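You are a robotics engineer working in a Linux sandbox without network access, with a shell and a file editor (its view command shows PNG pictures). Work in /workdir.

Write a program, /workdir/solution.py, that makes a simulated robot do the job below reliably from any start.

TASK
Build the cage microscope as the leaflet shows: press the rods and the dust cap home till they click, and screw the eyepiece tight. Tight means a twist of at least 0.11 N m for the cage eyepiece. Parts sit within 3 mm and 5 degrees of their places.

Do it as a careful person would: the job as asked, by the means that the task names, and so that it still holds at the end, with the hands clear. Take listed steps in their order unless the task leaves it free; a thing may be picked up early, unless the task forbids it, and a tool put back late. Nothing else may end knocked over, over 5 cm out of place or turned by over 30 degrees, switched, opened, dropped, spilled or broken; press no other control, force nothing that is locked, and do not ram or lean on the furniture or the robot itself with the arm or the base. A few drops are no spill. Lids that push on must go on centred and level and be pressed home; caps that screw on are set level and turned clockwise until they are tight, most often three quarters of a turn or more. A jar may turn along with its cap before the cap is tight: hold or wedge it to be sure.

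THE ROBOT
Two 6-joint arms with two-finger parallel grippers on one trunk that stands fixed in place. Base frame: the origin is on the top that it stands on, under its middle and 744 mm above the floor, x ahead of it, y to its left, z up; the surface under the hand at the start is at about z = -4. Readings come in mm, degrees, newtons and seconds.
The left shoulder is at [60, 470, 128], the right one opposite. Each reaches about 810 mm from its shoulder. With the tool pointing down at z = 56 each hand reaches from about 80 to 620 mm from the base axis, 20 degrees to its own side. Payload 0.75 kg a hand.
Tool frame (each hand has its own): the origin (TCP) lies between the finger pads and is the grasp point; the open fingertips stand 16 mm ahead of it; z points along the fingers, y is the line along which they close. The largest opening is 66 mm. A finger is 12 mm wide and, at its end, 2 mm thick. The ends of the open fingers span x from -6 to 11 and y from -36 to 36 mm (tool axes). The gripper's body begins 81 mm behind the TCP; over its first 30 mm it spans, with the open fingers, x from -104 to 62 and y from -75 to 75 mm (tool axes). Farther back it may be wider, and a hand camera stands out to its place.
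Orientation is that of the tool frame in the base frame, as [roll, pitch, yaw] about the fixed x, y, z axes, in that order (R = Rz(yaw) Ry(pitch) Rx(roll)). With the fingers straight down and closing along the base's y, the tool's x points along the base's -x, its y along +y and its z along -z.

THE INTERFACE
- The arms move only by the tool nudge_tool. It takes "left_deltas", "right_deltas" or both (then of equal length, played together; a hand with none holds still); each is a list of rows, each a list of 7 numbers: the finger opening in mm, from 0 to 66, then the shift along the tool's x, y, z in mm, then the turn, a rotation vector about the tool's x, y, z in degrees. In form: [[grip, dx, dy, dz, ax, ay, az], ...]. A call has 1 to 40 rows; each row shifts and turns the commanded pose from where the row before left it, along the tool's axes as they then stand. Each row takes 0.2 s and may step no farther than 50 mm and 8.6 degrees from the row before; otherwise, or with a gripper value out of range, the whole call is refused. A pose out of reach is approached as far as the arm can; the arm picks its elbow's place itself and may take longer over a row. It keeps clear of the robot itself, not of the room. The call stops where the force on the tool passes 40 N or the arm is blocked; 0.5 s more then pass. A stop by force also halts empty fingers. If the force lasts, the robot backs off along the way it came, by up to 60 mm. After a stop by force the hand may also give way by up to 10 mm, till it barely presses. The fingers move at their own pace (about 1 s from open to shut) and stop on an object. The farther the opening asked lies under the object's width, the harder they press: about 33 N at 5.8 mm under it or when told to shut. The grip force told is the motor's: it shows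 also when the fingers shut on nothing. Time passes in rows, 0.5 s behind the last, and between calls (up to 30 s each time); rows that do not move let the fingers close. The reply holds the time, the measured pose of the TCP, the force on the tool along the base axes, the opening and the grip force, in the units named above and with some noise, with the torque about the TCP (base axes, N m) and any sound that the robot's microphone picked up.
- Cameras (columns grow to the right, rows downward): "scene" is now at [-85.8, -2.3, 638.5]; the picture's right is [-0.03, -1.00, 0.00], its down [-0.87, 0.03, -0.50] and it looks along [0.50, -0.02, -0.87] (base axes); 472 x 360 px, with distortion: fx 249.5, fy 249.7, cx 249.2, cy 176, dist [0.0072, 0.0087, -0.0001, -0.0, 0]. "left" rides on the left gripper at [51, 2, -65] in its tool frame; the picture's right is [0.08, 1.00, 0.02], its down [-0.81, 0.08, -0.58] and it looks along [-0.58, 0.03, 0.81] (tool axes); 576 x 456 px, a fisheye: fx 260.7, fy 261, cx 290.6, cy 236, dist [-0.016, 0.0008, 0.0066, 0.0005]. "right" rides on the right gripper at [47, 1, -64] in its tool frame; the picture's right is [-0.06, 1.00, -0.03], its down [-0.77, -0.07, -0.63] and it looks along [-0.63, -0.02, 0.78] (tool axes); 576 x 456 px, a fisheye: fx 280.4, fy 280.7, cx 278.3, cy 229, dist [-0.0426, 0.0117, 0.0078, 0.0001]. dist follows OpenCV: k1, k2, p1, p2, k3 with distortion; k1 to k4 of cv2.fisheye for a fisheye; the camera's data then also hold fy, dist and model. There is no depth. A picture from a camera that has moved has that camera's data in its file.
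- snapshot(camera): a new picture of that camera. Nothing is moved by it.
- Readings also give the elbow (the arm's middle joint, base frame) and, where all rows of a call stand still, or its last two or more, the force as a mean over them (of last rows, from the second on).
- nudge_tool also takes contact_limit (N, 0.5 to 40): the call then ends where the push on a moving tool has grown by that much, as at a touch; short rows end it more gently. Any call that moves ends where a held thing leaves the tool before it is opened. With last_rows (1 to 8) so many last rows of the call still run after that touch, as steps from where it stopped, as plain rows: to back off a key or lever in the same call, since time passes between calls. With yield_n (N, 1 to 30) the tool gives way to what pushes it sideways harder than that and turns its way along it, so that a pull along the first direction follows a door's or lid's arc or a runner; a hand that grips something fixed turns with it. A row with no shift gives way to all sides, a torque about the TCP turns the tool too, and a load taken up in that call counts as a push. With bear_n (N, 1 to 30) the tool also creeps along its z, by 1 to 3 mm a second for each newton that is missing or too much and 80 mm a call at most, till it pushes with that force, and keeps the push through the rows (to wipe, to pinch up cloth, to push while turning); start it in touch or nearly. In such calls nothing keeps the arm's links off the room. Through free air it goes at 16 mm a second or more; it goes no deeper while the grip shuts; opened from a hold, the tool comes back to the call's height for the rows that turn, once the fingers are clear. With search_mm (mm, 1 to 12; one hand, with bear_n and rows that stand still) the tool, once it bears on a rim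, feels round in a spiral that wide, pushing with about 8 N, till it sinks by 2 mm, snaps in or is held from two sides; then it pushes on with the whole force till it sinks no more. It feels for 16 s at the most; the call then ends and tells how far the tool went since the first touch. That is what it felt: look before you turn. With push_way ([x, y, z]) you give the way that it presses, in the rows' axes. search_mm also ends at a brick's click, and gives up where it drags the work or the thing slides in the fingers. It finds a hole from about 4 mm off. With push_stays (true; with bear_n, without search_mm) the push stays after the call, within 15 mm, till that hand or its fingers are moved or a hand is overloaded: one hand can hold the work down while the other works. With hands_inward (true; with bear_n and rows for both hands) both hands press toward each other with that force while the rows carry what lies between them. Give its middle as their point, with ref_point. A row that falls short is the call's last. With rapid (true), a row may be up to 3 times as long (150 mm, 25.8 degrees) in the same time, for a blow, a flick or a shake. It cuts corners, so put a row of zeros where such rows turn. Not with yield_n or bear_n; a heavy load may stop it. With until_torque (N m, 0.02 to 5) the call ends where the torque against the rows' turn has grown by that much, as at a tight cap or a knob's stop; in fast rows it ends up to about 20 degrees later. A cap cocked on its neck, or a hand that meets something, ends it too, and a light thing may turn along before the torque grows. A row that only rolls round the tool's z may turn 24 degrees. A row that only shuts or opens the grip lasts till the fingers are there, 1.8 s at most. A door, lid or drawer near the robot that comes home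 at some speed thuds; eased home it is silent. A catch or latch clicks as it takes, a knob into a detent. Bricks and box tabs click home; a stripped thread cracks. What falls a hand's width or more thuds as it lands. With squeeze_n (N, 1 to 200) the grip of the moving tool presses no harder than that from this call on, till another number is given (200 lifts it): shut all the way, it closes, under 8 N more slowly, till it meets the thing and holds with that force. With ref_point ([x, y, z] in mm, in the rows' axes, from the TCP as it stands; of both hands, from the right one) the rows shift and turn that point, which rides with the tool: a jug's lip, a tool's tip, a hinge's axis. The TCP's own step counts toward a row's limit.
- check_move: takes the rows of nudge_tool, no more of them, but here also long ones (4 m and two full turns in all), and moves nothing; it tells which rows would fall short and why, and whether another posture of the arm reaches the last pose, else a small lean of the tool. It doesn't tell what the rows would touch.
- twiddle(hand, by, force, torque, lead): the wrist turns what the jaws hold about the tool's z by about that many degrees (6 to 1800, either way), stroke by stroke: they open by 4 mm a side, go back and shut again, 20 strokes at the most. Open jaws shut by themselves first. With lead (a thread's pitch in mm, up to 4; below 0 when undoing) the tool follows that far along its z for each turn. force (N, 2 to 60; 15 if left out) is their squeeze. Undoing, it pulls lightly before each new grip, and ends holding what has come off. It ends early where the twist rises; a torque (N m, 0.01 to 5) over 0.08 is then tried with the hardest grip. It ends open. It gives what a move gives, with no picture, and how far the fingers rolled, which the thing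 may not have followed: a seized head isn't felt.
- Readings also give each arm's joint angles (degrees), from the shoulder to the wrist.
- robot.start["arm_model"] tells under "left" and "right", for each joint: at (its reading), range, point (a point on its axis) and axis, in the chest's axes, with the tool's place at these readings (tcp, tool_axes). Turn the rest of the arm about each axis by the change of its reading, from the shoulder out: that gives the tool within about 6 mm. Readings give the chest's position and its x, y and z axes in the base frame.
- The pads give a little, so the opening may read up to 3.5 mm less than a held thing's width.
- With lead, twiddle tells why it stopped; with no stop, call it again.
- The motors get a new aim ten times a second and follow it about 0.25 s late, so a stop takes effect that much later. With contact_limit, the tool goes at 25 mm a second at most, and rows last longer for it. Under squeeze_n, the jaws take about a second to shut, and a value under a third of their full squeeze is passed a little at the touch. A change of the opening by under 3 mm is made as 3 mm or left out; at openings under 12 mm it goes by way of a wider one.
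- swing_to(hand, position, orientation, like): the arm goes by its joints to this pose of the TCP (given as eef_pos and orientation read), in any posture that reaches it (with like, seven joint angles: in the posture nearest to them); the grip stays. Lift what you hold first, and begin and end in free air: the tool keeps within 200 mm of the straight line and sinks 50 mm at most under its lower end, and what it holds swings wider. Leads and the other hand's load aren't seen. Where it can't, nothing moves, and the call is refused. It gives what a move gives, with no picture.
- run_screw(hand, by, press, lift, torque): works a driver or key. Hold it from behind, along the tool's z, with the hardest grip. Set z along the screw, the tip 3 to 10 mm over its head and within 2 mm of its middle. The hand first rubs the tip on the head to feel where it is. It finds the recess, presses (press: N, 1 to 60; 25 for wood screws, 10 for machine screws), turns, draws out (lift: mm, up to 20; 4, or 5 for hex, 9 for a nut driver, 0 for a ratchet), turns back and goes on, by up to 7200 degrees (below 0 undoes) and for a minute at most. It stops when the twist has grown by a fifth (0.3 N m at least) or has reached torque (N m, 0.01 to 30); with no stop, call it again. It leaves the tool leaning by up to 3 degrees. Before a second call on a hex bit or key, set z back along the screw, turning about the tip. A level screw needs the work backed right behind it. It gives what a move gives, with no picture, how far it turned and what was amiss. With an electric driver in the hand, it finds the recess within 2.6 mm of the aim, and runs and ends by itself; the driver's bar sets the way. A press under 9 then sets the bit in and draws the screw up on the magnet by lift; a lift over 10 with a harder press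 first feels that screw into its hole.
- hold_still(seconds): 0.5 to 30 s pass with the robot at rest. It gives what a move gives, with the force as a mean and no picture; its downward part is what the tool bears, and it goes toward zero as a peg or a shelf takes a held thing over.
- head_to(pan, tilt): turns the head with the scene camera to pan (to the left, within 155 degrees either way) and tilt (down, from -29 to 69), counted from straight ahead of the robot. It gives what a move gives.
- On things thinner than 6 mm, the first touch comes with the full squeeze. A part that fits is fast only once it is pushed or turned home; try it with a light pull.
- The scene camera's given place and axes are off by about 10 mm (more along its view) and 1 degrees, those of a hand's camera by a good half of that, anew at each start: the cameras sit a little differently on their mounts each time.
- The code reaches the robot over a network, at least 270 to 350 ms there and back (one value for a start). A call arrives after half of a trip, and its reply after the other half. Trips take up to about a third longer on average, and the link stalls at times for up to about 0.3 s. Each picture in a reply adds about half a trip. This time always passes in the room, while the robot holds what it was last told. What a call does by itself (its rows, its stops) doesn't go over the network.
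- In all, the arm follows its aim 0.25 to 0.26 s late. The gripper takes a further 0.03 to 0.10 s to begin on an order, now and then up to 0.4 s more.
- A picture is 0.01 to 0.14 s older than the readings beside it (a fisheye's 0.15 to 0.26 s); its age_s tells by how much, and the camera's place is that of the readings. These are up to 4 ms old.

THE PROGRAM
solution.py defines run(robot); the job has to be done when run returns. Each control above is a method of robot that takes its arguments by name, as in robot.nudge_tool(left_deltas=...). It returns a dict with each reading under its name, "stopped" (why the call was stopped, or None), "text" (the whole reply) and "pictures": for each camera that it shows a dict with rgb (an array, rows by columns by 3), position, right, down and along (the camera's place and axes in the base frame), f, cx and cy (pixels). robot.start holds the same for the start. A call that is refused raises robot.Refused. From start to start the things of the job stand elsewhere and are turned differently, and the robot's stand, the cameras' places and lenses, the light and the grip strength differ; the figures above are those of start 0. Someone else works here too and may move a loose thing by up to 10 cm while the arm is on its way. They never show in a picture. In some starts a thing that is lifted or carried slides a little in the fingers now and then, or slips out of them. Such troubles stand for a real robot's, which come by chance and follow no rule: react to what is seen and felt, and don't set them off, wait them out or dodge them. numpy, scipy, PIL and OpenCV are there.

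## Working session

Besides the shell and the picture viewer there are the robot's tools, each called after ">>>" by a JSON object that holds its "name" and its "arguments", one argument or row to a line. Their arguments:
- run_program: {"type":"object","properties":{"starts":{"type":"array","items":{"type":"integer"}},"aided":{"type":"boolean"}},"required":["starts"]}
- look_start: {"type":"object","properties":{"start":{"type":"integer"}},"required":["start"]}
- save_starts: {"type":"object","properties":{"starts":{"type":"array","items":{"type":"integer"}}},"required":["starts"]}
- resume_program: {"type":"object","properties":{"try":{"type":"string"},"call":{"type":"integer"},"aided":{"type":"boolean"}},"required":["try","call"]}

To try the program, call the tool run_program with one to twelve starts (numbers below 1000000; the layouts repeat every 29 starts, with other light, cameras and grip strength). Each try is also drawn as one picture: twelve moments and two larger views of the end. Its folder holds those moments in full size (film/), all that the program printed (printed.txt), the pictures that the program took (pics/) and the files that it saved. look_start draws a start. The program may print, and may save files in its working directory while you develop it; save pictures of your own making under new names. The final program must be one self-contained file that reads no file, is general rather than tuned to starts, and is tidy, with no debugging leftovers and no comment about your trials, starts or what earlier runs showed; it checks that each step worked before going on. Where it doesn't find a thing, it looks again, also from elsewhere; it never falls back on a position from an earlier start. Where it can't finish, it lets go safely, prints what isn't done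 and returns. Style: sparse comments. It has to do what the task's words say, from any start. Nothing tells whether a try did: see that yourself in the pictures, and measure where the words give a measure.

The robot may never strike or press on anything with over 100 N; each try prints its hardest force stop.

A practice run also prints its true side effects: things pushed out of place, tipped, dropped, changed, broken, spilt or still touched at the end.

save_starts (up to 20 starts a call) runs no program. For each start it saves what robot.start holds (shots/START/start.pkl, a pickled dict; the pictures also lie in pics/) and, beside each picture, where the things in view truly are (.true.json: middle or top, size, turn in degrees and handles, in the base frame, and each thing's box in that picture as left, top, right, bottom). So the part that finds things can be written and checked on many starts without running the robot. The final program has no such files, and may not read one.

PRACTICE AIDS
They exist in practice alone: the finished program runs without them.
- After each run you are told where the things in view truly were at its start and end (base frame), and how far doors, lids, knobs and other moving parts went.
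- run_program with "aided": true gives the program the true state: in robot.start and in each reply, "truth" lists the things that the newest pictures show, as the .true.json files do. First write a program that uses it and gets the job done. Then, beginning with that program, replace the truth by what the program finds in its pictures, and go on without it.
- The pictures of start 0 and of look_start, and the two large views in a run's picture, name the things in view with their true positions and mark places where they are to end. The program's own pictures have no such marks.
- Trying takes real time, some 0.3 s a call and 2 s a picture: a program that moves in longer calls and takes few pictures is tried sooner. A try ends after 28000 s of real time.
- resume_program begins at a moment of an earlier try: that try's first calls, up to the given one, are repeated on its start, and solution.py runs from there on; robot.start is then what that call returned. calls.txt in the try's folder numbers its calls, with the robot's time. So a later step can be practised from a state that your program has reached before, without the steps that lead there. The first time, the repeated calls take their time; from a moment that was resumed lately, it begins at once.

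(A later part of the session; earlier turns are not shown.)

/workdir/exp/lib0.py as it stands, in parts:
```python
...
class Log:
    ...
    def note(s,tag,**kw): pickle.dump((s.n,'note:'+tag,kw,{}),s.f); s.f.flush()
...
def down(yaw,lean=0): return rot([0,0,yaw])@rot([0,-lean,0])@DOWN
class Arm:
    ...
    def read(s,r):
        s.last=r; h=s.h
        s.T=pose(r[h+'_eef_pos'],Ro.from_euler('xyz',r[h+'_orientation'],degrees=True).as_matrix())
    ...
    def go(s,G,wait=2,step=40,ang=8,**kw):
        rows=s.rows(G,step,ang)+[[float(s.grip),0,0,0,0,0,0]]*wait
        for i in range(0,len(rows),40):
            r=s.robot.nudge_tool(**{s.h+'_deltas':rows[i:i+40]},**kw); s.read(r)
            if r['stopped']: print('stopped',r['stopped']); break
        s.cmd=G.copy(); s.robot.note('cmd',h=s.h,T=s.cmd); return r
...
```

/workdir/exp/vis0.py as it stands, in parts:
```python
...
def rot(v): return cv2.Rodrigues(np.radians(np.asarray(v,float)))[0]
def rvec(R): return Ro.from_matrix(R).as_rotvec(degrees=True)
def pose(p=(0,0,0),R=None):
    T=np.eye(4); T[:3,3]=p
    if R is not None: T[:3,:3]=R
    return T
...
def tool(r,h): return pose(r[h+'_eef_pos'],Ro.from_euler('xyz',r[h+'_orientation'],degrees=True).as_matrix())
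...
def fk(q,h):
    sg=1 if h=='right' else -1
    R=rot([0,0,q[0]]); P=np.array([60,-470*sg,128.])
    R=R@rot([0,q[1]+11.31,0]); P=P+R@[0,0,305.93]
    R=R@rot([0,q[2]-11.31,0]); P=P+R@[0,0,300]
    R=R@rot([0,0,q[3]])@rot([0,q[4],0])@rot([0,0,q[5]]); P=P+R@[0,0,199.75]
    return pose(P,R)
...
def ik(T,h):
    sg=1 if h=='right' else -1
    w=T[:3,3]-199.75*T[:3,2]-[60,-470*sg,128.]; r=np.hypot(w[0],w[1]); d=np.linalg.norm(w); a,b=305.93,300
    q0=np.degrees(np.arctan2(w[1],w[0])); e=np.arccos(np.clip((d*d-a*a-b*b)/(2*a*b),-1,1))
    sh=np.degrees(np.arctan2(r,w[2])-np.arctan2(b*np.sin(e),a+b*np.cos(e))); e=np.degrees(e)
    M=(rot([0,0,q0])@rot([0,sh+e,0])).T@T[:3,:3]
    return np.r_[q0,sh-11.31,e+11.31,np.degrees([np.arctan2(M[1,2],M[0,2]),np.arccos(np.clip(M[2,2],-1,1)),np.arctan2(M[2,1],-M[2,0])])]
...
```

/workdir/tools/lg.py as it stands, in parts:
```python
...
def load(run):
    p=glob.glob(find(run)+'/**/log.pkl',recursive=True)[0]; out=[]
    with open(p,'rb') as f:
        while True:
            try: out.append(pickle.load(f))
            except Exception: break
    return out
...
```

```bash
cd /workdir; cut -c1-230 runs/007*/printed.txt
```

```text
swing 3.5 [ 0.258  0.493 -0.041 -0.106  0.347  0.579] [-0.258 -0.493  0.041  0.106 -0.347 -0.579] None [-0.04, 0.06, -0.06] None
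[]
zero 5.0 [ 0.266  0.492  0.020 -0.106  0.288  0.587] [-0.266 -0.492 -0.020  0.106 -0.288 -0.587] [0.8, 1.33, 2.38] [-0.07, 0.05, -0.09] None
swing[1, 0, 0] 6.0 [ 0.274  0.682  0.048 -0.108  0.270  0.496] [-0.354 -0.528 -0.311  0.108 -0.160 -0.576] None [0.03, 0.01, -0.01] None
swing[5, 0, 0] 7.2 [ 0.021  1.390 -0.383 -0.122  0.591  0.145] [-0.416 -0.615 -0.947  0.122 -0.037 -0.540] None [0.07, -0.06, -0.06] None
swing[0, 0, 0] 8.2 [-0.003  1.401 -0.246 -0.121  0.344  0.122] [ 0.003 -1.401  0.246  0.121 -0.344 -0.122] None [-0.02, 0.08, 0.04] None
a0.20 9.7 [ 0.006  1.403 -0.168  0.288  0.468  0.149] [ 0.194 -1.203 -0.032  0.112 -0.068  0.251] [2.28, 1.93, 0.42] [0.04, -0.06, 0.04] None
a0.30 11.1 [ 0.013  1.367 -0.003  0.494  0.441  0.215] [ 0.287 -1.067 -0.297  0.106  0.159  0.385] [3.64, 3.06, 0.95] [0.01, -0.04, 0.07] None
a0.40 12.5 [ 0.008  1.315  0.032  0.816  0.554  0.647] [ 0.392 -0.915 -0.432 -0.016  0.246  0.153] [2.09, 1.7, 0.98] [-0.02, -0.09, 0.0] None
a0.43 14.1 [ 0.057  1.315  0.032  0.814  0.555  0.596] [ 0.373 -0.885 -0.462  0.046  0.305  0.264] [3.09, 2.01, 1.09] [0.01, -0.02, 0.07] None
a0.46 15.5 [ 0.129  1.343  0.104  0.817  0.554  0.667] [ 0.331 -0.883 -0.564  0.103  0.366  0.253] [3.16, 2.56, 0.95] [0.01, -0.08, 0.04] None
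a0.49 16.9 [ 0.129  1.343  0.104  0.817  0.554  0.667] [ 0.361 -0.853 -0.594  0.163  0.426  0.313] [0.82, 0.73, 0.61] [0.02, -0.1, 0.04] None
a0.52 18.3 [ 0.128  1.299  0.209  1.126  0.692  0.708] [ 0.392 -0.779 -0.729 -0.086  0.348  0.332] [-1.98, -2.67, -0.17] [0.02, -0.06, 0.03] None
a0.55 19.8 [ 0.128  1.299  0.209  1.126  0.692  0.708] [ 0.422 -0.749 -0.759 -0.026  0.408  0.392] [-1.71, -2.0, 0.1] [0.02, -0.07, 0.04] None
a0.58 21.2 [ 0.208  1.297  0.212  1.129  0.690  0.787] [ 0.372 -0.717 -0.792  0.031  0.470  0.373] [0.34, -0.14, 0.77] [-0.05, -0.03, 0.07] None
a0.61 22.7 [ 0.176  1.319  0.166  1.433  1.014  0.704] [ 0.434 -0.709 -0.776 -0.213  0.206  0.516] [-1.94, -2.74, -0.69] [-0.02, -0.09, 0.05] None
a0.64 24.2 [ 0.174  1.317  0.170  1.438  1.010  0.801] [ 0.466 -0.677 -0.810 -0.158  0.270  0.479] [-1.43, -1.97, -0.39] [0.01, -0.06, 0.07] None
a0.67 25.6 [ 0.174  1.317  0.170  1.438  1.010  0.801] [ 0.496 -0.647 -0.840 -0.098  0.330  0.539] [-1.11, -2.11, 0.36] [-0.04, -0.09, 0.01] None
a0.70 27.1 [ 0.351  1.295  0.187  1.445  0.911  0.974] [ 0.349 -0.595 -0.887 -0.045  0.489  0.426] [-0.31, -0.54, 0.58] [-0.05, -0.08, 0.09] None
a0.73 28.5 [ 0.463  1.268  0.252  1.450  0.870  1.084] [ 0.267 -0.538 -0.982  0.010  0.590  0.376] [-0.63, -0.9, 0.1] [0.03, -0.09, 0.09] None
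a0.76 29.9 [ 0.504  1.409 -0.046  1.360  1.824  1.264] [ 0.256 -0.649 -0.714  0.160 -0.304  0.256] [-5.49, -6.0, -0.27] [0.03, -0.03, 0.02] None
a0.79 31.3 [ 0.504  1.409 -0.046  1.360  1.824  1.264] [ 0.286 -0.619 -0.744  0.220 -0.244  0.316] [-5.91, -6.35, -1.07] [0.03, -0.03, 0.07] None
a1.00 32.9 [ 0.629  1.422 -0.034  2.012  1.869  1.876] [ 0.371 -0.422 -0.966 -0.012  0.131  0.124] [-4.23, -4.65, -0.14] [-0.08, 0.02, 0.1] None
a1.20 34.3 [ 0.865  1.556 -0.111  2.242  2.096  2.180] [ 0.335 -0.356 -1.089  0.158  0.304  0.220] [-4.48, -5.22, -0.52] [0.02, -0.04, 0.04] None
a1.40 35.8 [ 1.030  1.946 -0.504  2.894  2.766  2.465] [ 0.370 -0.546 -0.896 -0.094  0.034  0.335] [-5.06, -6.05, -0.59] [0.02, 0.0, 0.04] None
a1.60 37.2 [ 1.367  2.049 -0.601  3.140  3.031  2.876] [ 0.233 -0.449 -0.999  0.060  0.169  0.324] [-5.18, -6.24, -1.03] [0.0, -0.06, 0.07] None
a2.00 38.7 [ 1.697  2.647 -1.217  3.977  4.060  3.742] [ 0.303 -0.647 -0.783  0.023 -0.060  0.258] [-5.9, -6.45, -0.49] [0.03, -0.05, 0.05] None
a3.00 40.1 [ 2.932  3.466 -1.826  5.607  5.766  5.999] [ 0.068 -0.466 -1.174  0.393  0.234  0.001] [-5.67, -6.55, -0.8] [-0.02, -0.08, 0.04] None
hold 43.9 [ 2.932  3.466 -1.826  5.607  5.766  5.999] [ 0.068 -0.466 -1.174  0.393  0.234  0.001] [-5.29, -6.34, -0.64] [-0.01, -0.07, 0.04] None
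back 45.6 [ 0.198  2.151 -0.239  0.086  0.288  0.381] [-0.198 -2.151  0.239 -0.086 -0.288 -0.381] [6.84, 7.26, -0.34] [-0.01, 0.11, -0.03] None
a-0.20 47.0 [ 0.218  2.030 -0.092 -0.232  0.059  0.066] [-0.418 -2.230  0.292 -0.168 -0.459 -0.466] [6.62, 7.29, -0.59] [-0.03, 0.12, -0.09] None
a-0.30 48.5 [ 0.145  1.832  0.170 -0.438 -0.308 -0.062] [-0.445 -2.132  0.130 -0.162 -0.292 -0.538] [6.83, 7.41, -0.24] [-0.02, 0.05, -0.06] None
a-0.40 49.9 [-0.050  1.641  0.438 -0.749 -0.694 -0.286] [-0.350 -2.041 -0.038 -0.051 -0.106 -0.514] [6.35, 7.22, -0.3] [-0.01, 0.1, -0.04] None
a-0.43 51.3 [-0.050  1.641  0.438 -0.749 -0.694 -0.286] [-0.380 -2.071 -0.008 -0.111 -0.166 -0.574] [4.05, 4.85, -0.67] [0.06, 0.01, -0.06] None
a-0.46 52.7 [-0.114  1.633  0.414 -0.750 -0.662 -0.350] [-0.346 -2.093  0.046 -0.170 -0.258 -0.570] [6.57, 6.87, -0.29] [-0.02, 0.04, -0.07] None
a-0.49 54.2 [-0.114  1.633  0.414 -0.750 -0.662 -0.350] [-0.376 -2.123  0.076 -0.230 -0.318 -0.630] [6.55, 7.27, -0.31] [-0.02, 0.02, -0.08] None
a-0.52 55.6 [-0.170  1.434  0.757 -1.065 -1.124 -0.929] [-0.350 -1.954 -0.237  0.025  0.084 -0.111] [5.7, 6.34, -0.5] [0.03, -0.05, -0.04] None
a-0.55 57.0 [-0.170  1.434  0.757 -1.065 -1.124 -0.929] [-0.380 -1.984 -0.207 -0.035  0.024 -0.171] [4.47, 5.33, -0.8] [0.07, -0.07, -0.07] None
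a-0.58 58.4 [-0.243  1.351  0.861 -1.066 -1.147 -1.001] [-0.337 -1.931 -0.281 -0.094 -0.013 -0.159] [3.06, 3.71, -1.78] [0.05, -0.05, -0.03] None
a-0.61 60.0 [-0.243  1.351  0.861 -1.066 -1.147 -1.001] [-0.367 -1.961 -0.251 -0.154 -0.073 -0.219] [2.58, 3.46, -1.04] [0.03, -0.03, -0.07] None
a-0.64 61.4 [-0.384  1.429  0.731 -1.079 -0.797 -1.146] [-0.256 -2.069 -0.091 -0.201 -0.483 -0.134] [1.2, 1.75, -2.04] [0.06, -0.07, -0.04] None
a-0.67 62.8 [-0.381  1.347  0.826 -1.060 -1.412 -1.236] [-0.289 -2.017 -0.156 -0.280  0.072 -0.104] [4.83, 5.73, -0.86] [-0.06, 0.07, -0.1] None
a-0.70 64.3 [-0.405  1.333  0.851 -1.060 -1.422 -1.260] [-0.295 -2.033 -0.151 -0.340  0.022 -0.140] [5.11, 5.6, -1.08] [-0.02, 0.02, -0.04] None
a-0.73 65.7 [-0.405  1.333  0.851 -1.060 -1.422 -1.260] [-0.325 -2.063 -0.121 -0.400 -0.038 -0.200] [5.0, 5.36, -1.31] [-0.01, -0.02, -0.05] None
a-0.76 67.2 [-0.447  1.321  0.774 -1.259 -1.543 -1.354] [-0.313 -2.081 -0.014 -0.261  0.023 -0.166] [4.89, 5.31, -1.09] [-0.01, 0.05, -0.04] None
a-0.79 68.7 [-0.447  1.321  0.774 -1.259 -1.543 -1.354] [-0.343 -2.111  0.016 -0.321 -0.037 -0.226] [4.83, 5.65, -0.64] [0.0, 0.05, -0.05] None
a-1.00 70.1 [-0.720  1.145  0.849 -1.759 -1.875 -1.701] [-0.280 -2.145  0.151 -0.241 -0.125 -0.299] [6.48, 6.96, -0.53] [-0.03, 0.09, -0.07] None
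a-1.20 71.5 [-0.922  0.798  1.218 -1.949 -2.231 -2.447] [-0.278 -1.998 -0.018 -0.451 -0.169  0.047] [6.55, 6.71, -0.12] [-0.02, 0.08, -0.07] None
a-1.40 73.0 [-1.038  0.754  1.303 -2.964 -2.552 -2.701] [-0.362 -2.154  0.097  0.164 -0.248 -0.099] [5.12, 5.01, -0.79] [0.02, 0.04, -0.01] None
a-1.60 74.4 [-1.437  0.334  1.776 -2.910 -3.328 -3.175] [-0.163 -1.934 -0.176 -0.290  0.128 -0.025] [6.54, 6.48, -0.32] [-0.03, 0.01, -0.03] None
a-2.00 75.9 [-1.628  0.276  1.697 -3.812 -3.402 -3.729] [-0.372 -2.276  0.303 -0.188 -0.598 -0.271] [4.89, 4.84, -0.62] [0.0, 0.07, -0.07] None
a-3.00 77.3 [-2.615 -1.165  3.282 -5.764 -6.058 -5.654] [-0.385 -1.835 -0.282 -0.236  0.058 -0.346] [6.65, 6.3, -0.15] [-0.04, 0.11, -0.07] None
hold 81.1 [-2.615 -1.165  3.282 -5.764 -6.058 -5.654] [-0.385 -1.835 -0.282 -0.236  0.058 -0.346] [6.93, 6.58, -0.13] [0.04, 0.09, -0.08] None
back 82.7 [-0.302  0.195  1.638  0.075 -0.332 -0.218] [ 0.302 -0.195 -1.638 -0.075  0.332  0.218] [-5.22, -5.3, -0.57] [-0.03, 0.04, 0.08] None
rand 84.2 [ 0.417  0.160 -0.918 -2.534  1.312  2.286] [ 0.404 -1.542 -1.836 -0.367  0.568  0.191] [-0.1, -1.29, -2.73] [0.09, -0.02, 0.06] None
rand 85.8 [ 0.501  1.590  0.626  2.330  1.914 -2.500] [ 0.139 -0.213 -0.364  0.281 -0.018 -0.484] [0.92, 0.79, 2.13] [-0.1, 0.01, -0.07] None
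rand 87.3 [ 1.748 -1.046  1.566 -1.572  2.156  0.016] [ 0.396 -1.753 -0.188 -0.374  0.023  0.233] [6.51, 6.49, -0.46] [0.04, 0.02, 0.06] None
rand 88.7 [-1.021  0.224 -2.413 -2.231  1.577  0.680] [-0.180 -0.688 -0.417 -0.024 -0.553  0.204] [-5.65, -5.57, -1.35] [0.01, -0.08, 0.06] None
rand 90.4 [ 0.315  0.117  3.095  2.890  0.977  0.764] [ 0.378 -0.815 -0.112 -0.005  0.137  0.139] [2.54, 1.97, 1.4] [-0.09, 0.01, 0.04] None
rand 91.8 [ 0.542  0.136 -1.556  1.658  0.571 -1.185] [ 0.588 -0.802 -0.634 -0.329 -0.419  0.047] [-4.88, -4.98, -1.28] [0.07, 0.03, -0.07] None
rand 93.4 [ 0.142  2.656  3.107 -0.738  0.115 -1.195] [-0.227 -0.319 -0.503 -0.115  0.314  0.126] [0.5, 1.03, 1.76] [0.01, 0.01, -0.02] None
rand 95.1 [ 0.081  0.984  0.095  2.156 -1.169  0.292] [ 0.485 -1.957 -0.745  0.185 -0.468  0.447] [0.16, -0.61, -2.64] [-0.1, 0.01, 0.03] None
rand 96.7 [-2.516  2.280  1.888 -1.220  2.373 -2.491] [ 0.020 -0.284 -0.165 -0.344 -0.114 -0.158] [0.42, 0.51, 1.37] [0.05, -0.02, -0.08] None
rand 98.3 [-1.369 -0.230  0.384  1.825 -1.450 -2.792] [ 0.385 -1.868 -0.682 -0.047 -0.166  0.104] [1.56, 1.28, -2.6] [-0.07, 0.02, -0.04] None
rand 99.8 [-0.939 -0.280 -1.664  0.607 -1.056  0.825] [ 0.366 -1.528 -0.791 -0.125 -0.152  0.207] [-1.71, -2.44, -2.51] [0.05, -0.05, 0.09] None
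rand 101.5 [-1.657  3.285 -0.753 -2.084  0.613  2.252] [-0.146 -0.632 -0.057 -0.283  0.162  0.311] [-0.42, 0.12, 1.6] [0.11, 0.04, -0.03] None
low 103.1 [-0.274  3.973  4.981 -0.115 -8.155  0.266] [ 0.274 -0.707  0.262  0.115 -0.354 -0.266] [0.99, 0.98, 2.21] [-0.08, 0.0, -0.05] None
low 103.1 [421.2, -122.7, 30.1] [-179.9, -0.8, -135.5] [1.6, 0.4, 2.3] None {'right_mean force': [0.99, 0.98, 2.21]}
touch 105.9 [421.1, -122.6, 16.7] [-180.0, -0.9, -135.4] [2.2, 1.1, 3.3] stopped in row 10 (right hand): the force on the tool changed by as much as was asked; the commanded pose now lies on the row's line, as far along as the too
zero 107.4 [421.1, -122.6, 16.7] [-180.0, -0.9, -135.4] [1.1, 0.2, 1.9] None {'right_mean force': [1.91, 0.78, 3.3]}
push2 108.9 [421.1, -122.6, 16.7] [-180.0, -0.9, -135.4] [0.8, 0.5, 3.4] None {'right_mean force': [1.42, 0.32, 3.7]}
push2 110.3 [421.1, -122.6, 16.7] [-180.0, -0.9, -135.4] [1.5, -0.2, 4.0] None {'right_mean force': [0.75, 0.3, 4.42]}
push2 111.8 [421.1, -122.5, 16.7] [-180.0, -0.8, -135.3] [-0.4, -1.7, 7.3] None {'right_mean force': [-1.06, -1.43, 6.15]}
push2 113.2 [421.2, -122.4, 16.7] [-180.0, -0.8, -135.2] [-2.1, -3.3, 7.8] None {'right_mean force': [-1.39, -1.89, 8.44]}
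push2 114.6 [421.2, -122.3, 16.6] [-180.0, -0.7, -135.2] [-1.1, -1.5, 12.5] None {'right_mean force': [-0.63, -1.65, 13.12]}
push2 116.0 [421.2, -122.2, 16.6] [-180.0, -0.7, -135.1] [-2.8, -3.6, 14.7] None {'right_mean force': [-2.73, -3.22, 14.34]}
up30 117.7 [418.3, -125.6, 23.4] [180.0, -2.4, -135.2] [0.2, 0.5, -3.6] None {'right_mean force': [-0.78, -0.7, -3.24]}
down30 121.1 [423.0, -120.7, 16.8] [180.0, -0.1, -135.3] [-3.1, -3.5, 9.5] None {'right_mean force': [-2.99, -3.07, 9.8]}
up30 122.8 [418.4, -125.3, 22.9] [-180.0, -2.4, -135.3] [-1.1, -0.1, -3.8] None {'right_mean force': [-0.52, -0.59, -2.94]}
bear 127.6 [423.2, -120.0, 16.8] [-180.0, 0.1, -135.3] [0.8, 0.1, 10.0] None {'right_mean force': [0.3, -0.22, 8.48]}
zero 129.0 [423.2, -120.0, 16.8] [-180.0, 0.1, -135.3] [-0.4, -0.8, 12.0] None {'right_mean force': [0.34, -0.81, 11.06]}
up30 130.6 [418.7, -125.0, 23.8] [180.0, -2.4, -135.4] [0.0, 1.1, -3.7] None {'right_mean force': [-0.48, -0.35, -3.3]}
```

```bash
cd /workdir; cat > exp/e4.py <<'E'
def run(robot):
    robot=Log(robot); L=Arm(robot,'left'); R=Arm(robot,'right')
    def swing(A,T):
        r=robot.swing_to(hand=A.h,position=T[:3,3].tolist(),orientation=Ro.from_matrix(T[:3,:3]).as_euler('xyz',degrees=True).tolist()); A.read(r); A.cmd=T.copy(); return r
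    def home(A): swing(A,pose([330,470 if A is L else -470,280],down(0)))
    home(L);home(R)
    robot.head_to(pan=0,tilt=62); robot.snapshot(camera='scene')
    rng=np.random.default_rng(1)
    for A,sg in ((R,1),(L,-1)):
        for r,z,lean in ((250,190,0),(350,190,10),(450,190,0),(530,190,0),(400,190,45),(500,190,40),(590,190,40)):
            a=np.radians(sg*50); T=pose([60+r*np.cos(a),-470*sg+r*np.sin(a),z],down(sg*50+rng.uniform(-25,25),lean)); q0=ik(T,A.h)
            swing(A,T)
            for k,d in enumerate(([1,1,-1,1,1,1],[1,-1,-1,-1,1,-1])):
                for m in (1,0,-1,0):
                    A.go(fk(q0+m*np.array(d)*rng.uniform(2.5,3.5,6),A.h),wait=1,step=8,ang=1.5); robot.note('m',h=A.h)
        home(A)
E
cat exp/lib0.py exp/vis0.py exp/e4.py > solution.py
```

```text
(no output)
```

>>> {"name": "run_program", "arguments": {
  "starts": [0,1,2,3,4,5]
}}

```text
start 0: the program ran to its end; ended at 276 s after 132 calls; force stops 0; side effects: none; picture: runs/008_start0/film.png
truly, at the start (base frame, mm): cage base middle [292.0, -13.0, 9.0], turned 78.0 degrees; lamp puck middle [513.0, -328.0, 12.0], turned 165.0 degrees; cage plate middle [130.0, -213.0, 3.0], turned 85.0 degrees; target cell middle [173.0, -55.0, 6.0], turned 25.0 degrees; short spacer tube middle [480.0, 37.0, 7.0], turned -81.0 degrees; cage plate middle [209.0, -318.0, 3.0], turned 131.0 degrees; objective cell middle [404.0, 14.0, 6.0], turned -140.0 degrees; long spacer tube middle [324.0, -186.0, 13.0], turned -116.0 degrees; head plate middle [206.0, -151.0, 5.0], turned 122.0 degrees; cage rod middle [205.0, 215.0, 67.0], turned -163.0 degrees; cage rod middle [239.0, 184.0, 67.0], turned 69.0 degrees; cage rod middle [274.0, 153.0, 67.0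], turned 59.0 degrees; cage rod middle [309.0, 122.0, 67.0], turned 88.0 degrees; cage eyepiece middle [534.0, 163.0, 12.0], turned -51.0 degrees; dust cap middle [428.0, -236.0, 4.0], turned 103.0 degrees; rod stand middle [257.0, 168.0, 11.0], turned -132.0 degrees
truly, at the end (base frame, mm): cage base middle [292.0, -13.0, 9.0], turned 78.0 degrees; lamp puck middle [513.0, -328.0, 12.0], turned 165.0 degrees; cage plate middle [130.0, -213.0, 3.0], turned 85.0 degrees; target cell middle [173.0, -55.0, 6.0], turned 25.0 degrees; short spacer tube middle [480.0, 37.0, 7.0], turned -81.0 degrees; cage plate middle [209.0, -318.0, 3.0], turned 131.0 degrees; objective cell middle [404.0, 14.0, 6.0], turned -140.0 degrees; long spacer tube middle [324.0, -186.0, 13.0], turned -116.0 degrees; head plate middle [206.0, -151.0, 5.0], turned 122.0 degrees; cage rod middle [205.0, 215.0, 67.0], turned -163.0 degrees; cage rod middle [239.0, 184.0, 67.0], turned 69.0 degrees; cage rod middle [274.0, 153.0, 67.0], turned 59.0 degrees; cage rod middle [309.0, 122.0, 67.0], turned 88.0 degrees; cage eyepiece middle [534.0, 163.0, 12.0], turned -51.0 degrees; dust cap middle [428.0, -236.0, 4.0], turned 103.0 degrees; expander lens middle [334.0, 463.0, 42.0], turned -82.0 degrees

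start 1: the program ran to its end; ended at 268 s after 132 calls; force stops 0; side effects: none; picture: runs/008_start1/film.png
truly, at the start (base frame, mm): cage base middle [300.0, -51.0, 8.0], turned -166.0 degrees; lamp puck middle [204.0, 189.0, 11.0], turned -50.0 degrees; cage plate middle [150.0, -135.0, 2.0], turned -63.0 degrees; target cell middle [107.0, 189.0, 5.0], turned -2.0 degrees; short spacer tube middle [252.0, -159.0, 6.0], turned 120.0 degrees; cage plate middle [21.0, -167.0, 2.0], turned -17.0 degrees; objective cell middle [270.0, 280.0, 5.0], turned 55.0 degrees; long spacer tube middle [375.0, -288.0, 12.0], turned -87.0 degrees; head plate middle [399.0, -228.0, 4.0], turned -114.0 degrees; cage rod middle [101.0, 112.0, 65.0], turned -104.0 degrees; cage rod middle [146.0, 116.0, 65.0], turned -65.0 degrees; cage rod middle [192.0, 116.0, 65.0], turned -90.0 degrees; cage rod middle [236.0, 119.0, 65.0], turned -87.0 degrees; cage eyepiece middle [92.0, -200.0, 11.0], turned -72.0 degrees; dust cap middle [201.0, -254.0, 3.0], turned 2.0 degrees; cage parts tray middle [517.0, -453.0, 14.0], turned -127.0 degrees
truly, at the end (base frame, mm): cage base middle [300.0, -51.0, 8.0], turned -166.0 degrees; lamp puck middle [204.0, 189.0, 11.0], turned -50.0 degrees; cage plate middle [150.0, -135.0, 2.0], turned -63.0 degrees; target cell middle [107.0, 189.0, 5.0], turned -2.0 degrees; short spacer tube middle [252.0, -159.0, 6.0], turned 120.0 degrees; cage plate middle [21.0, -167.0, 2.0], turned -17.0 degrees; objective cell middle [270.0, 280.0, 5.0], turned 55.0 degrees; long spacer tube middle [375.0, -288.0, 12.0], turned -87.0 degrees; head plate middle [399.0, -228.0, 4.0], turned -114.0 degrees; cage rod middle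 [101.0, 112.0, 65.0], turned -104.0 degrees; cage rod middle [146.0, 116.0, 65.0], turned -65.0 degrees; cage rod middle [192.0, 116.0, 65.0], turned -90.0 degrees; cage rod middle [236.0, 119.0, 65.0], turned -87.0 degrees; cage eyepiece middle [92.0, -200.0, 11.0], turned -72.0 degrees; dust cap middle [201.0, -254.0, 3.0], turned 2.0 degrees; steering mirror middle [324.0, 448.0, 40.0], turned -103.0 degrees

start 2: the program ran to its end; ended at 279 s after 132 calls; force stops 0; side effects: none; picture: runs/008_start2/film.png
truly, at the start (base frame, mm): cage base middle [280.0, 17.0, 7.0], turned 178.0 degrees; lamp puck middle [287.0, -266.0, 10.0], turned 168.0 degrees; cage plate middle [408.0, -70.0, 1.0], turned -89.0 degrees; target cell middle [382.0, 240.0, 4.0], turned -116.0 degrees; short spacer tube middle [374.0, -131.0, 5.0], turned 148.0 degrees; cage plate middle [483.0, 119.0, 1.0], turned 46.0 degrees; objective cell middle [458.0, 335.0, 4.0], turned 54.0 degrees; long spacer tube middle [218.0, -223.0, 11.0], turned 34.0 degrees; head plate middle [363.0, -249.0, 4.0], turned 35.0 degrees; cage rod middle [233.0, 185.0, 65.0], turned -53.0 degrees; cage rod middle [279.0, 175.0, 65.0], turned -99.0 degrees; cage rod middle [324.0, 166.0, 65.0], turned -101.0 degrees; cage rod middle [369.0, 156.0, 65.0], turned -144.0 degrees; cage eyepiece middle [314.0, 323.0, 10.0], turned 76.0 degrees; dust cap middle [302.0, 237.0, 2.0], turned 87.0 degrees; cage parts tray middle [547.0, -447.0, 11.0], turned -114.0 degrees
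truly, at the end (base frame, mm): cage base middle [280.0, 17.0, 7.0], turned 178.0 degrees; lamp puck middle [287.0, -266.0, 10.0], turned 168.0 degrees; cage plate middle [408.0, -70.0, 1.0], turned -89.0 degrees; target cell middle [382.0, 240.0, 4.0], turned -116.0 degrees; short spacer tube middle [374.0, -131.0, 5.0], turned 148.0 degrees; cage plate middle [483.0, 119.0, 1.0], turned 46.0 degrees; objective cell middle [458.0, 335.0, 4.0], turned 54.0 degrees; long spacer tube middle [218.0, -223.0, 11.0], turned 34.0 degrees; head plate middle [363.0, -249.0, 4.0], turned 35.0 degrees; cage rod middle [233.0, 185.0, 65.0], turned -53.0 degrees; cage rod middle [279.0, 175.0, 65.0], turned -99.0 degrees; cage rod middle [324.0, 166.0, 65.0], turned -101.0 degrees; cage rod middle [369.0, 156.0, 65.0], turned -144.0 degrees; cage eyepiece middle [314.0, 323.0, 10.0], turned 76.0 degrees; dust cap middle [302.0, 237.0, 2.0], turned 87.0 degrees; steering mirror middle [368.0, 497.0, 44.0], turned -74.0 degrees

start 3: the program ran to its end; ended at 277 s after 132 calls; force stops 0; side effects: none; picture: runs/008_start3/film.png
truly, at the start (base frame, mm): cage base middle [269.0, -130.0, 9.0], turned 89.0 degrees; lamp puck middle [173.0, -29.0, 12.0], turned -124.0 degrees; cage plate middle [374.0, -23.0, 3.0], turned -94.0 degrees; target cell middle [437.0, 172.0, 6.0], turned -100.0 degrees; short spacer tube middle [357.0, -232.0, 7.0], turned 175.0 degrees; cage plate middle [194.0, -258.0, 3.0], turned -100.0 degrees; objective cell middle [127.0, -183.0, 6.0], turned -92.0 degrees; long spacer tube middle [462.0, -119.0, 13.0], turned 57.0 degrees; head plate middle [224.0, -349.0, 6.0], turned 12.0 degrees; cage rod middle [266.0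, 128.0, 67.0], turned -107.0 degrees; cage rod middle [306.0, 105.0, 68.0], turned -122.0 degrees; cage rod middle [347.0, 79.0, 68.0], turned -96.0 degrees; cage rod middle [385.0, 55.0, 68.0], turned -122.0 degrees; cage eyepiece middle [402.0, -140.0, 12.0], turned -163.0 degrees; dust cap middle [180.0, 106.0, 4.0], turned -174.0 degrees; rod stand middle [326.0, 90.0, 11.0], turned -122.0 degrees
truly, at the end (base frame, mm): cage base middle [269.0, -130.0, 9.0], turned 89.0 degrees; lamp puck middle [173.0, -29.0, 12.0], turned -124.0 degrees; cage plate middle [374.0, -23.0, 3.0], turned -94.0 degrees; target cell middle [437.0, 172.0, 6.0], turned -100.0 degrees; short spacer tube middle [357.0, -232.0, 7.0], turned 175.0 degrees; cage plate middle [194.0, -258.0, 3.0], turned -100.0 degrees; objective cell middle [127.0, -183.0, 6.0], turned -92.0 degrees; long spacer tube middle [462.0, -119.0, 13.0], turned 57.0 degrees; head plate middle [224.0, -349.0, 6.0], turned 12.0 degrees; cage rod middle [266.0, 128.0, 67.0], turned -107.0 degrees; cage rod middle [305.0, 106.0, 67.0], turned -122.0 degrees; cage rod middle [347.0, 79.0, 68.0], turned -96.0 degrees; cage rod middle [385.0, 55.0, 68.0], turned -122.0 degrees; cage eyepiece middle [402.0, -140.0, 12.0], turned -163.0 degrees; dust cap middle [180.0, 106.0, 4.0], turned -174.0 degrees; steering mirror middle [283.0, 398.0, 43.0], turned -92.0 degrees

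start 4: the program ran to its end; ended at 272 s after 132 calls; force stops 0; side effects: none; picture: runs/008_start4/film.png
truly, at the start (base frame, mm): cage base middle [207.0, -40.0, 5.0], turned 50.0 degrees; lamp puck middle [103.0, -260.0, 8.0], turned 94.0 degrees; cage plate middle [392.0, -23.0, -1.0], turned -102.0 degrees; target cell middle [461.0, 15.0, 2.0], turned 153.0 degrees; short spacer tube middle [182.0, -143.0, 3.0], turned 33.0 degrees; cage plate middle [351.0, -280.0, -1.0], turned 116.0 degrees; objective cell middle [187.0, 328.0, 2.0], turned -108.0 degrees; long spacer tube middle [436.0, 86.0, 9.0], turned -90.0 degrees; head plate middle [459.0, 230.0, 1.0], turned 69.0 degrees; cage rod middle [233.0, 130.0, 62.0], turned -70.0 degrees; cage rod middle [275.0, 123.0, 62.0], turned -132.0 degrees; cage rod middle [323.0, 121.0, 62.0], turned -82.0 degrees; cage rod middle [370.0, 118.0, 62.0], turned -94.0 degrees; cage eyepiece middle [358.0, -85.0, 8.0], turned -26.0 degrees; dust cap middle [194.0, -336.0, 0.0], turned 152.0 degrees; rod stand middle [301.0, 123.0, 7.0], turned -94.0 degrees
truly, at the end (base frame, mm): cage base middle [207.0, -40.0, 5.0], turned 50.0 degrees; lamp puck middle [103.0, -260.0, 8.0], turned 94.0 degrees; cage plate middle [392.0, -23.0, -1.0], turned -102.0 degrees; target cell middle [461.0, 15.0, 2.0], turned 153.0 degrees; short spacer tube middle [182.0, -143.0, 3.0], turned 33.0 degrees; cage plate middle [351.0, -280.0, -1.0], turned 116.0 degrees; objective cell middle [187.0, 328.0, 2.0], turned -108.0 degrees; long spacer tube middle [436.0, 86.0, 9.0], turned -90.0 degrees; head plate middle [459.0, 230.0, 1.0], turned 69.0 degrees; cage rod middle [233.0, 130.0, 62.0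], turned -70.0 degrees; cage rod middle [275.0, 123.0, 62.0], turned -132.0 degrees; cage rod middle [323.0, 121.0, 62.0], turned -82.0 degrees; cage rod middle [370.0, 118.0, 62.0], turned -94.0 degrees; cage eyepiece middle [358.0, -85.0, 8.0], turned -26.0 degrees; dust cap middle [194.0, -336.0, 0.0], turned 152.0 degrees; expander lens middle [334.0, 467.0, 40.0], turned -98.0 degrees

start 5: the program ran to its end; ended at 279 s after 132 calls; force stops 0; side effects: none; picture: runs/008_start5/film.png
truly, at the start (base frame, mm): cage base middle [433.0, -151.0, 7.0], turned -173.0 degrees; lamp puck middle [188.0, 52.0, 10.0], turned -177.0 degrees; cage plate middle [328.0, -235.0, 1.0], turned 165.0 degrees; target cell middle [274.0, -128.0, 4.0], turned 25.0 degrees; short spacer tube middle [368.0, -332.0, 5.0], turned -146.0 degrees; cage plate middle [450.0, 147.0, 1.0], turned -128.0 degrees; objective cell middle [272.0, 118.0, 4.0], turned 28.0 degrees; long spacer tube middle [354.0, -487.0, 11.0], turned -104.0 degrees; head plate middle [458.0, -365.0, 4.0], turned -75.0 degrees; cage rod middle [280.0, 22.0, 61.0], turned 85.0 degrees; cage rod middle [324.0, 17.0, 61.0], turned 143.0 degrees; cage rod middle [367.0, 15.0, 61.0], turned 150.0 degrees; cage rod middle [410.0, 12.0, 61.0], turned -108.0 degrees; cage eyepiece middle [567.0, -428.0, 10.0], turned -143.0 degrees; dust cap middle [170.0, -287.0, 2.0], turned 97.0 degrees; rod stand middle [346.0, 16.0, 9.0], turned -93.0 degrees
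truly, at the end (base frame, mm): cage base middle [433.0, -151.0, 7.0], turned -173.0 degrees; lamp puck middle [188.0, 52.0, 10.0], turned -177.0 degrees; cage plate middle [328.0, -235.0, 1.0], turned 165.0 degrees; target cell middle [274.0, -128.0, 4.0], turned 25.0 degrees; short spacer tube middle [368.0, -332.0, 5.0], turned -146.0 degrees; cage plate middle [450.0, 147.0, 1.0], turned -128.0 degrees; objective cell middle [272.0, 118.0, 4.0], turned 28.0 degrees; long spacer tube middle [354.0, -487.0, 11.0], turned -104.0 degrees; head plate middle [458.0, -365.0, 4.0], turned -75.0 degrees; cage rod middle [280.0, 22.0, 61.0], turned 85.0 degrees; cage rod middle [324.0, 17.0, 61.0], turned 143.0 degrees; cage rod middle [367.0, 15.0, 61.0], turned 150.0 degrees; cage rod middle [410.0, 12.0, 61.0], turned -108.0 degrees; cage eyepiece middle [567.0, -428.0, 10.0], turned -143.0 degrees; dust cap middle [170.0, -287.0, 2.0], turned 97.0 degrees; steering mirror middle [312.0, 390.0, 40.0], turned -86.0 degrees
```

```bash
cd /workdir; ls -l --time-style=full-iso runs/008*/log.pkl | cut -c30-;  cat >> exp/vis0.py <<'E'
def jac(q,h):
    T=fk(q,h); J=[]
    for e in np.eye(6):
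        U=fk(q+e*1e-3,h); J.append(np.r_[U[:3,3]-T[:3,3],rvec(U[:3,:3]@T[:3,:3].T)]/1e-3)
    return np.array(J).T
E
cat > tools/t7.py <<'E'
import sys; sys.path[:0]=['tools','exp']
from lg import *; from vis0 import *
np.set_printoptions(suppress=True,precision=2,linewidth=200,sign=' ',floatmode='fixed')
def grav(q):
    a=np.sin(np.radians(q[1]+11.31));b=np.sin(np.radians(q[1]+q[2])); 
    R=rot([0,q[1]+q[2],0]); ax3=R[:,2]; R=R@rot([0,0,q[3]]); ax4=R[:,1]; z=(R@rot([0,q[4],0]))[:,2]; m=np.cross(z,[0,0,-1])
    return np.array([0,a*1.3+b+m[1]*.2,b+m[1]*.2,m@ax3,m@ax4,0])
for run in sorted(glob.glob('runs/008_*')):
  D={'left':[],'right':[]};prev={}
  for n,name,kw,r in load(run):
    if name=='nudge_tool': last=r
    if name=='swing_to': prev[kw['hand']]=ik(tool(r,kw['hand']),kw['hand'])
    if name=='note:cmd':
        h=kw['h']; qc=ik(kw['T'],h); q=ik(tool(last,h),h); J=jac(q,h)
        tau=-(J[:3].T@last[h+'_contact_force']/1000*57.3+J[3:].T@last[h+'_wrist_torque'])
        D[h].append([qc-q,q-prev[h],grav(q),tau]); prev[h]=q
  for h in D:
    A=np.array(D[h]); o=run[-6:]+' '+h[0]
    for j in range(6):
        k=abs(A[:,1,j])>.5; e,s,g,tau=A[k,0,j],np.sign(A[k,1,j]),A[k,2,j],A[k,3,j]
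        X=np.c_[s,g,s*g] if j==1 else np.c_[s,g] if j in(2,3,4) else np.c_[s]
        c=np.linalg.lstsq(X,e)[0]; K=np.linalg.lstsq(np.c_[e,g],tau)[0][0]
        o+=f' |{c} sd{(e-X@c).std():.2f} K{K:.2f}'
    print(o)
E
python3 tools/t7.py
```

```text
954 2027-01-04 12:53:09.560061505 +0000 runs/008_start0/log.pkl
935 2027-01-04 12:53:23.603919548 +0000 runs/008_start1/log.pkl
686 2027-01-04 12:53:15.085937736 +0000 runs/008_start2/log.pkl
231 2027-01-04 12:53:17.592074797 +0000 runs/008_start3/log.pkl
478 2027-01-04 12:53:28.511854436 +0000 runs/008_start4/log.pkl
727 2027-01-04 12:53:16.502459071 +0000 runs/008_start5/log.pkl
start0 l |[ 0.34] sd0.13 K0.46 |[ 0.07 -0.67  0.37] sd0.17 K0.55 |[ 0.43 -0.52] sd0.39 K1.59 |[ 0.08 -0.24] sd0.22 K0.09 |[ 0.12 -0.29] sd0.28 K-0.69 |[ 0.26] sd0.23 K0.16
start0 r |[ 0.33] sd0.12 K0.59 |[ 0.09 -0.63  0.34] sd0.18 K0.48 |[ 0.53 -0.61] sd0.25 K2.11 |[ 0.07 -0.84] sd0.23 K0.21 |[ 0.14 -0.36] sd0.20 K-1.96 |[ 0.18] sd0.26 K0.07
start1 l |[ 0.24] sd0.12 K0.37 |[ 0.10 -0.64  0.33] sd0.15 K0.48 |[ 0.49 -0.59] sd0.25 K2.27 |[ 0.13 -0.44] sd0.22 K0.22 |[ 0.12 -0.44] sd0.18 K-0.99 |[ 0.21] sd0.27 K0.09
start1 r |[ 0.36] sd0.12 K0.55 |[ 0.08 -0.65  0.35] sd0.16 K0.62 |[ 0.33 -0.58] sd0.31 K1.86 |[ 0.18 -0.33] sd0.21 K0.13 |[ 0.06 -0.33] sd0.27 K-0.16 |[ 0.17] sd0.27 K0.12
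start2 l |[ 0.29] sd0.11 K0.50 |[ 0.07 -0.64  0.34] sd0.13 K0.50 |[ 0.54 -0.60] sd0.19 K2.39 |[ 0.17 -0.32] sd0.20 K0.23 |[ 0.12 -0.29] sd0.20 K-0.62 |[ 0.22] sd0.22 K0.16
start2 r |[ 0.36] sd0.08 K0.54 |[ 0.17 -0.65  0.31] sd0.16 K0.71 |[ 0.44 -0.55] sd0.26 K2.32 |[ 0.16 -0.05] sd0.15 K0.25 |[ 0.09 -0.45] sd0.23 K-0.81 |[ 0.26] sd0.17 K0.22
start3 l |[ 0.28] sd0.11 K0.33 |[ 0.06 -0.64  0.36] sd0.14 K0.56 |[ 0.43 -0.61] sd0.25 K2.27 |[ 0.15  0.18] sd0.19 K0.36 |[ 0.10 -0.34] sd0.22 K-1.02 |[ 0.30] sd0.24 K0.16
start3 r |[ 0.32] sd0.09 K0.54 |[-0.01 -0.65  0.39] sd0.16 K0.51 |[ 0.51 -0.56] sd0.25 K2.46 |[ 0.09 -0.86] sd0.19 K0.09 |[ 0.13 -0.31] sd0.21 K-1.54 |[ 0.27] sd0.23 K0.15
start4 l |[ 0.29] sd0.15 K0.52 |[ 0.21 -0.65  0.27] sd0.25 K0.64 |[ 0.43 -0.61] sd0.47 K1.40 |[ 0.15 -0.43] sd0.20 K0.15 |[ 0.05 -0.30] sd0.33 K0.14 |[ 0.26] sd0.29 K0.14
start4 r |[ 0.33] sd0.15 K0.50 |[ 0.10 -0.60  0.33] sd0.17 K0.41 |[ 0.58 -0.63] sd0.25 K2.23 |[ 0.07 -0.67] sd0.27 K0.17 |[ 0.14 -0.33] sd0.21 K-1.61 |[ 0.23] sd0.28 K0.07
start5 l |[ 0.32] sd0.10 K0.43 |[ 0.09 -0.67  0.36] sd0.16 K0.47 |[ 0.39 -0.56] sd0.22 K2.37 |[ 0.12 -0.62] sd0.18 K0.33 |[ 0.08 -0.41] sd0.19 K-0.36 |[ 0.25] sd0.18 K0.16
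start5 r |[ 0.31] sd0.11 K0.41 |[ 0.13 -0.63  0.34] sd0.16 K0.49 |[ 0.50 -0.62] sd0.24 K2.38 |[ 0.10 -0.47] sd0.19 K0.17 |[ 0.09 -0.39] sd0.22 K-1.16 |[ 0.23] sd0.23 K0.15
```

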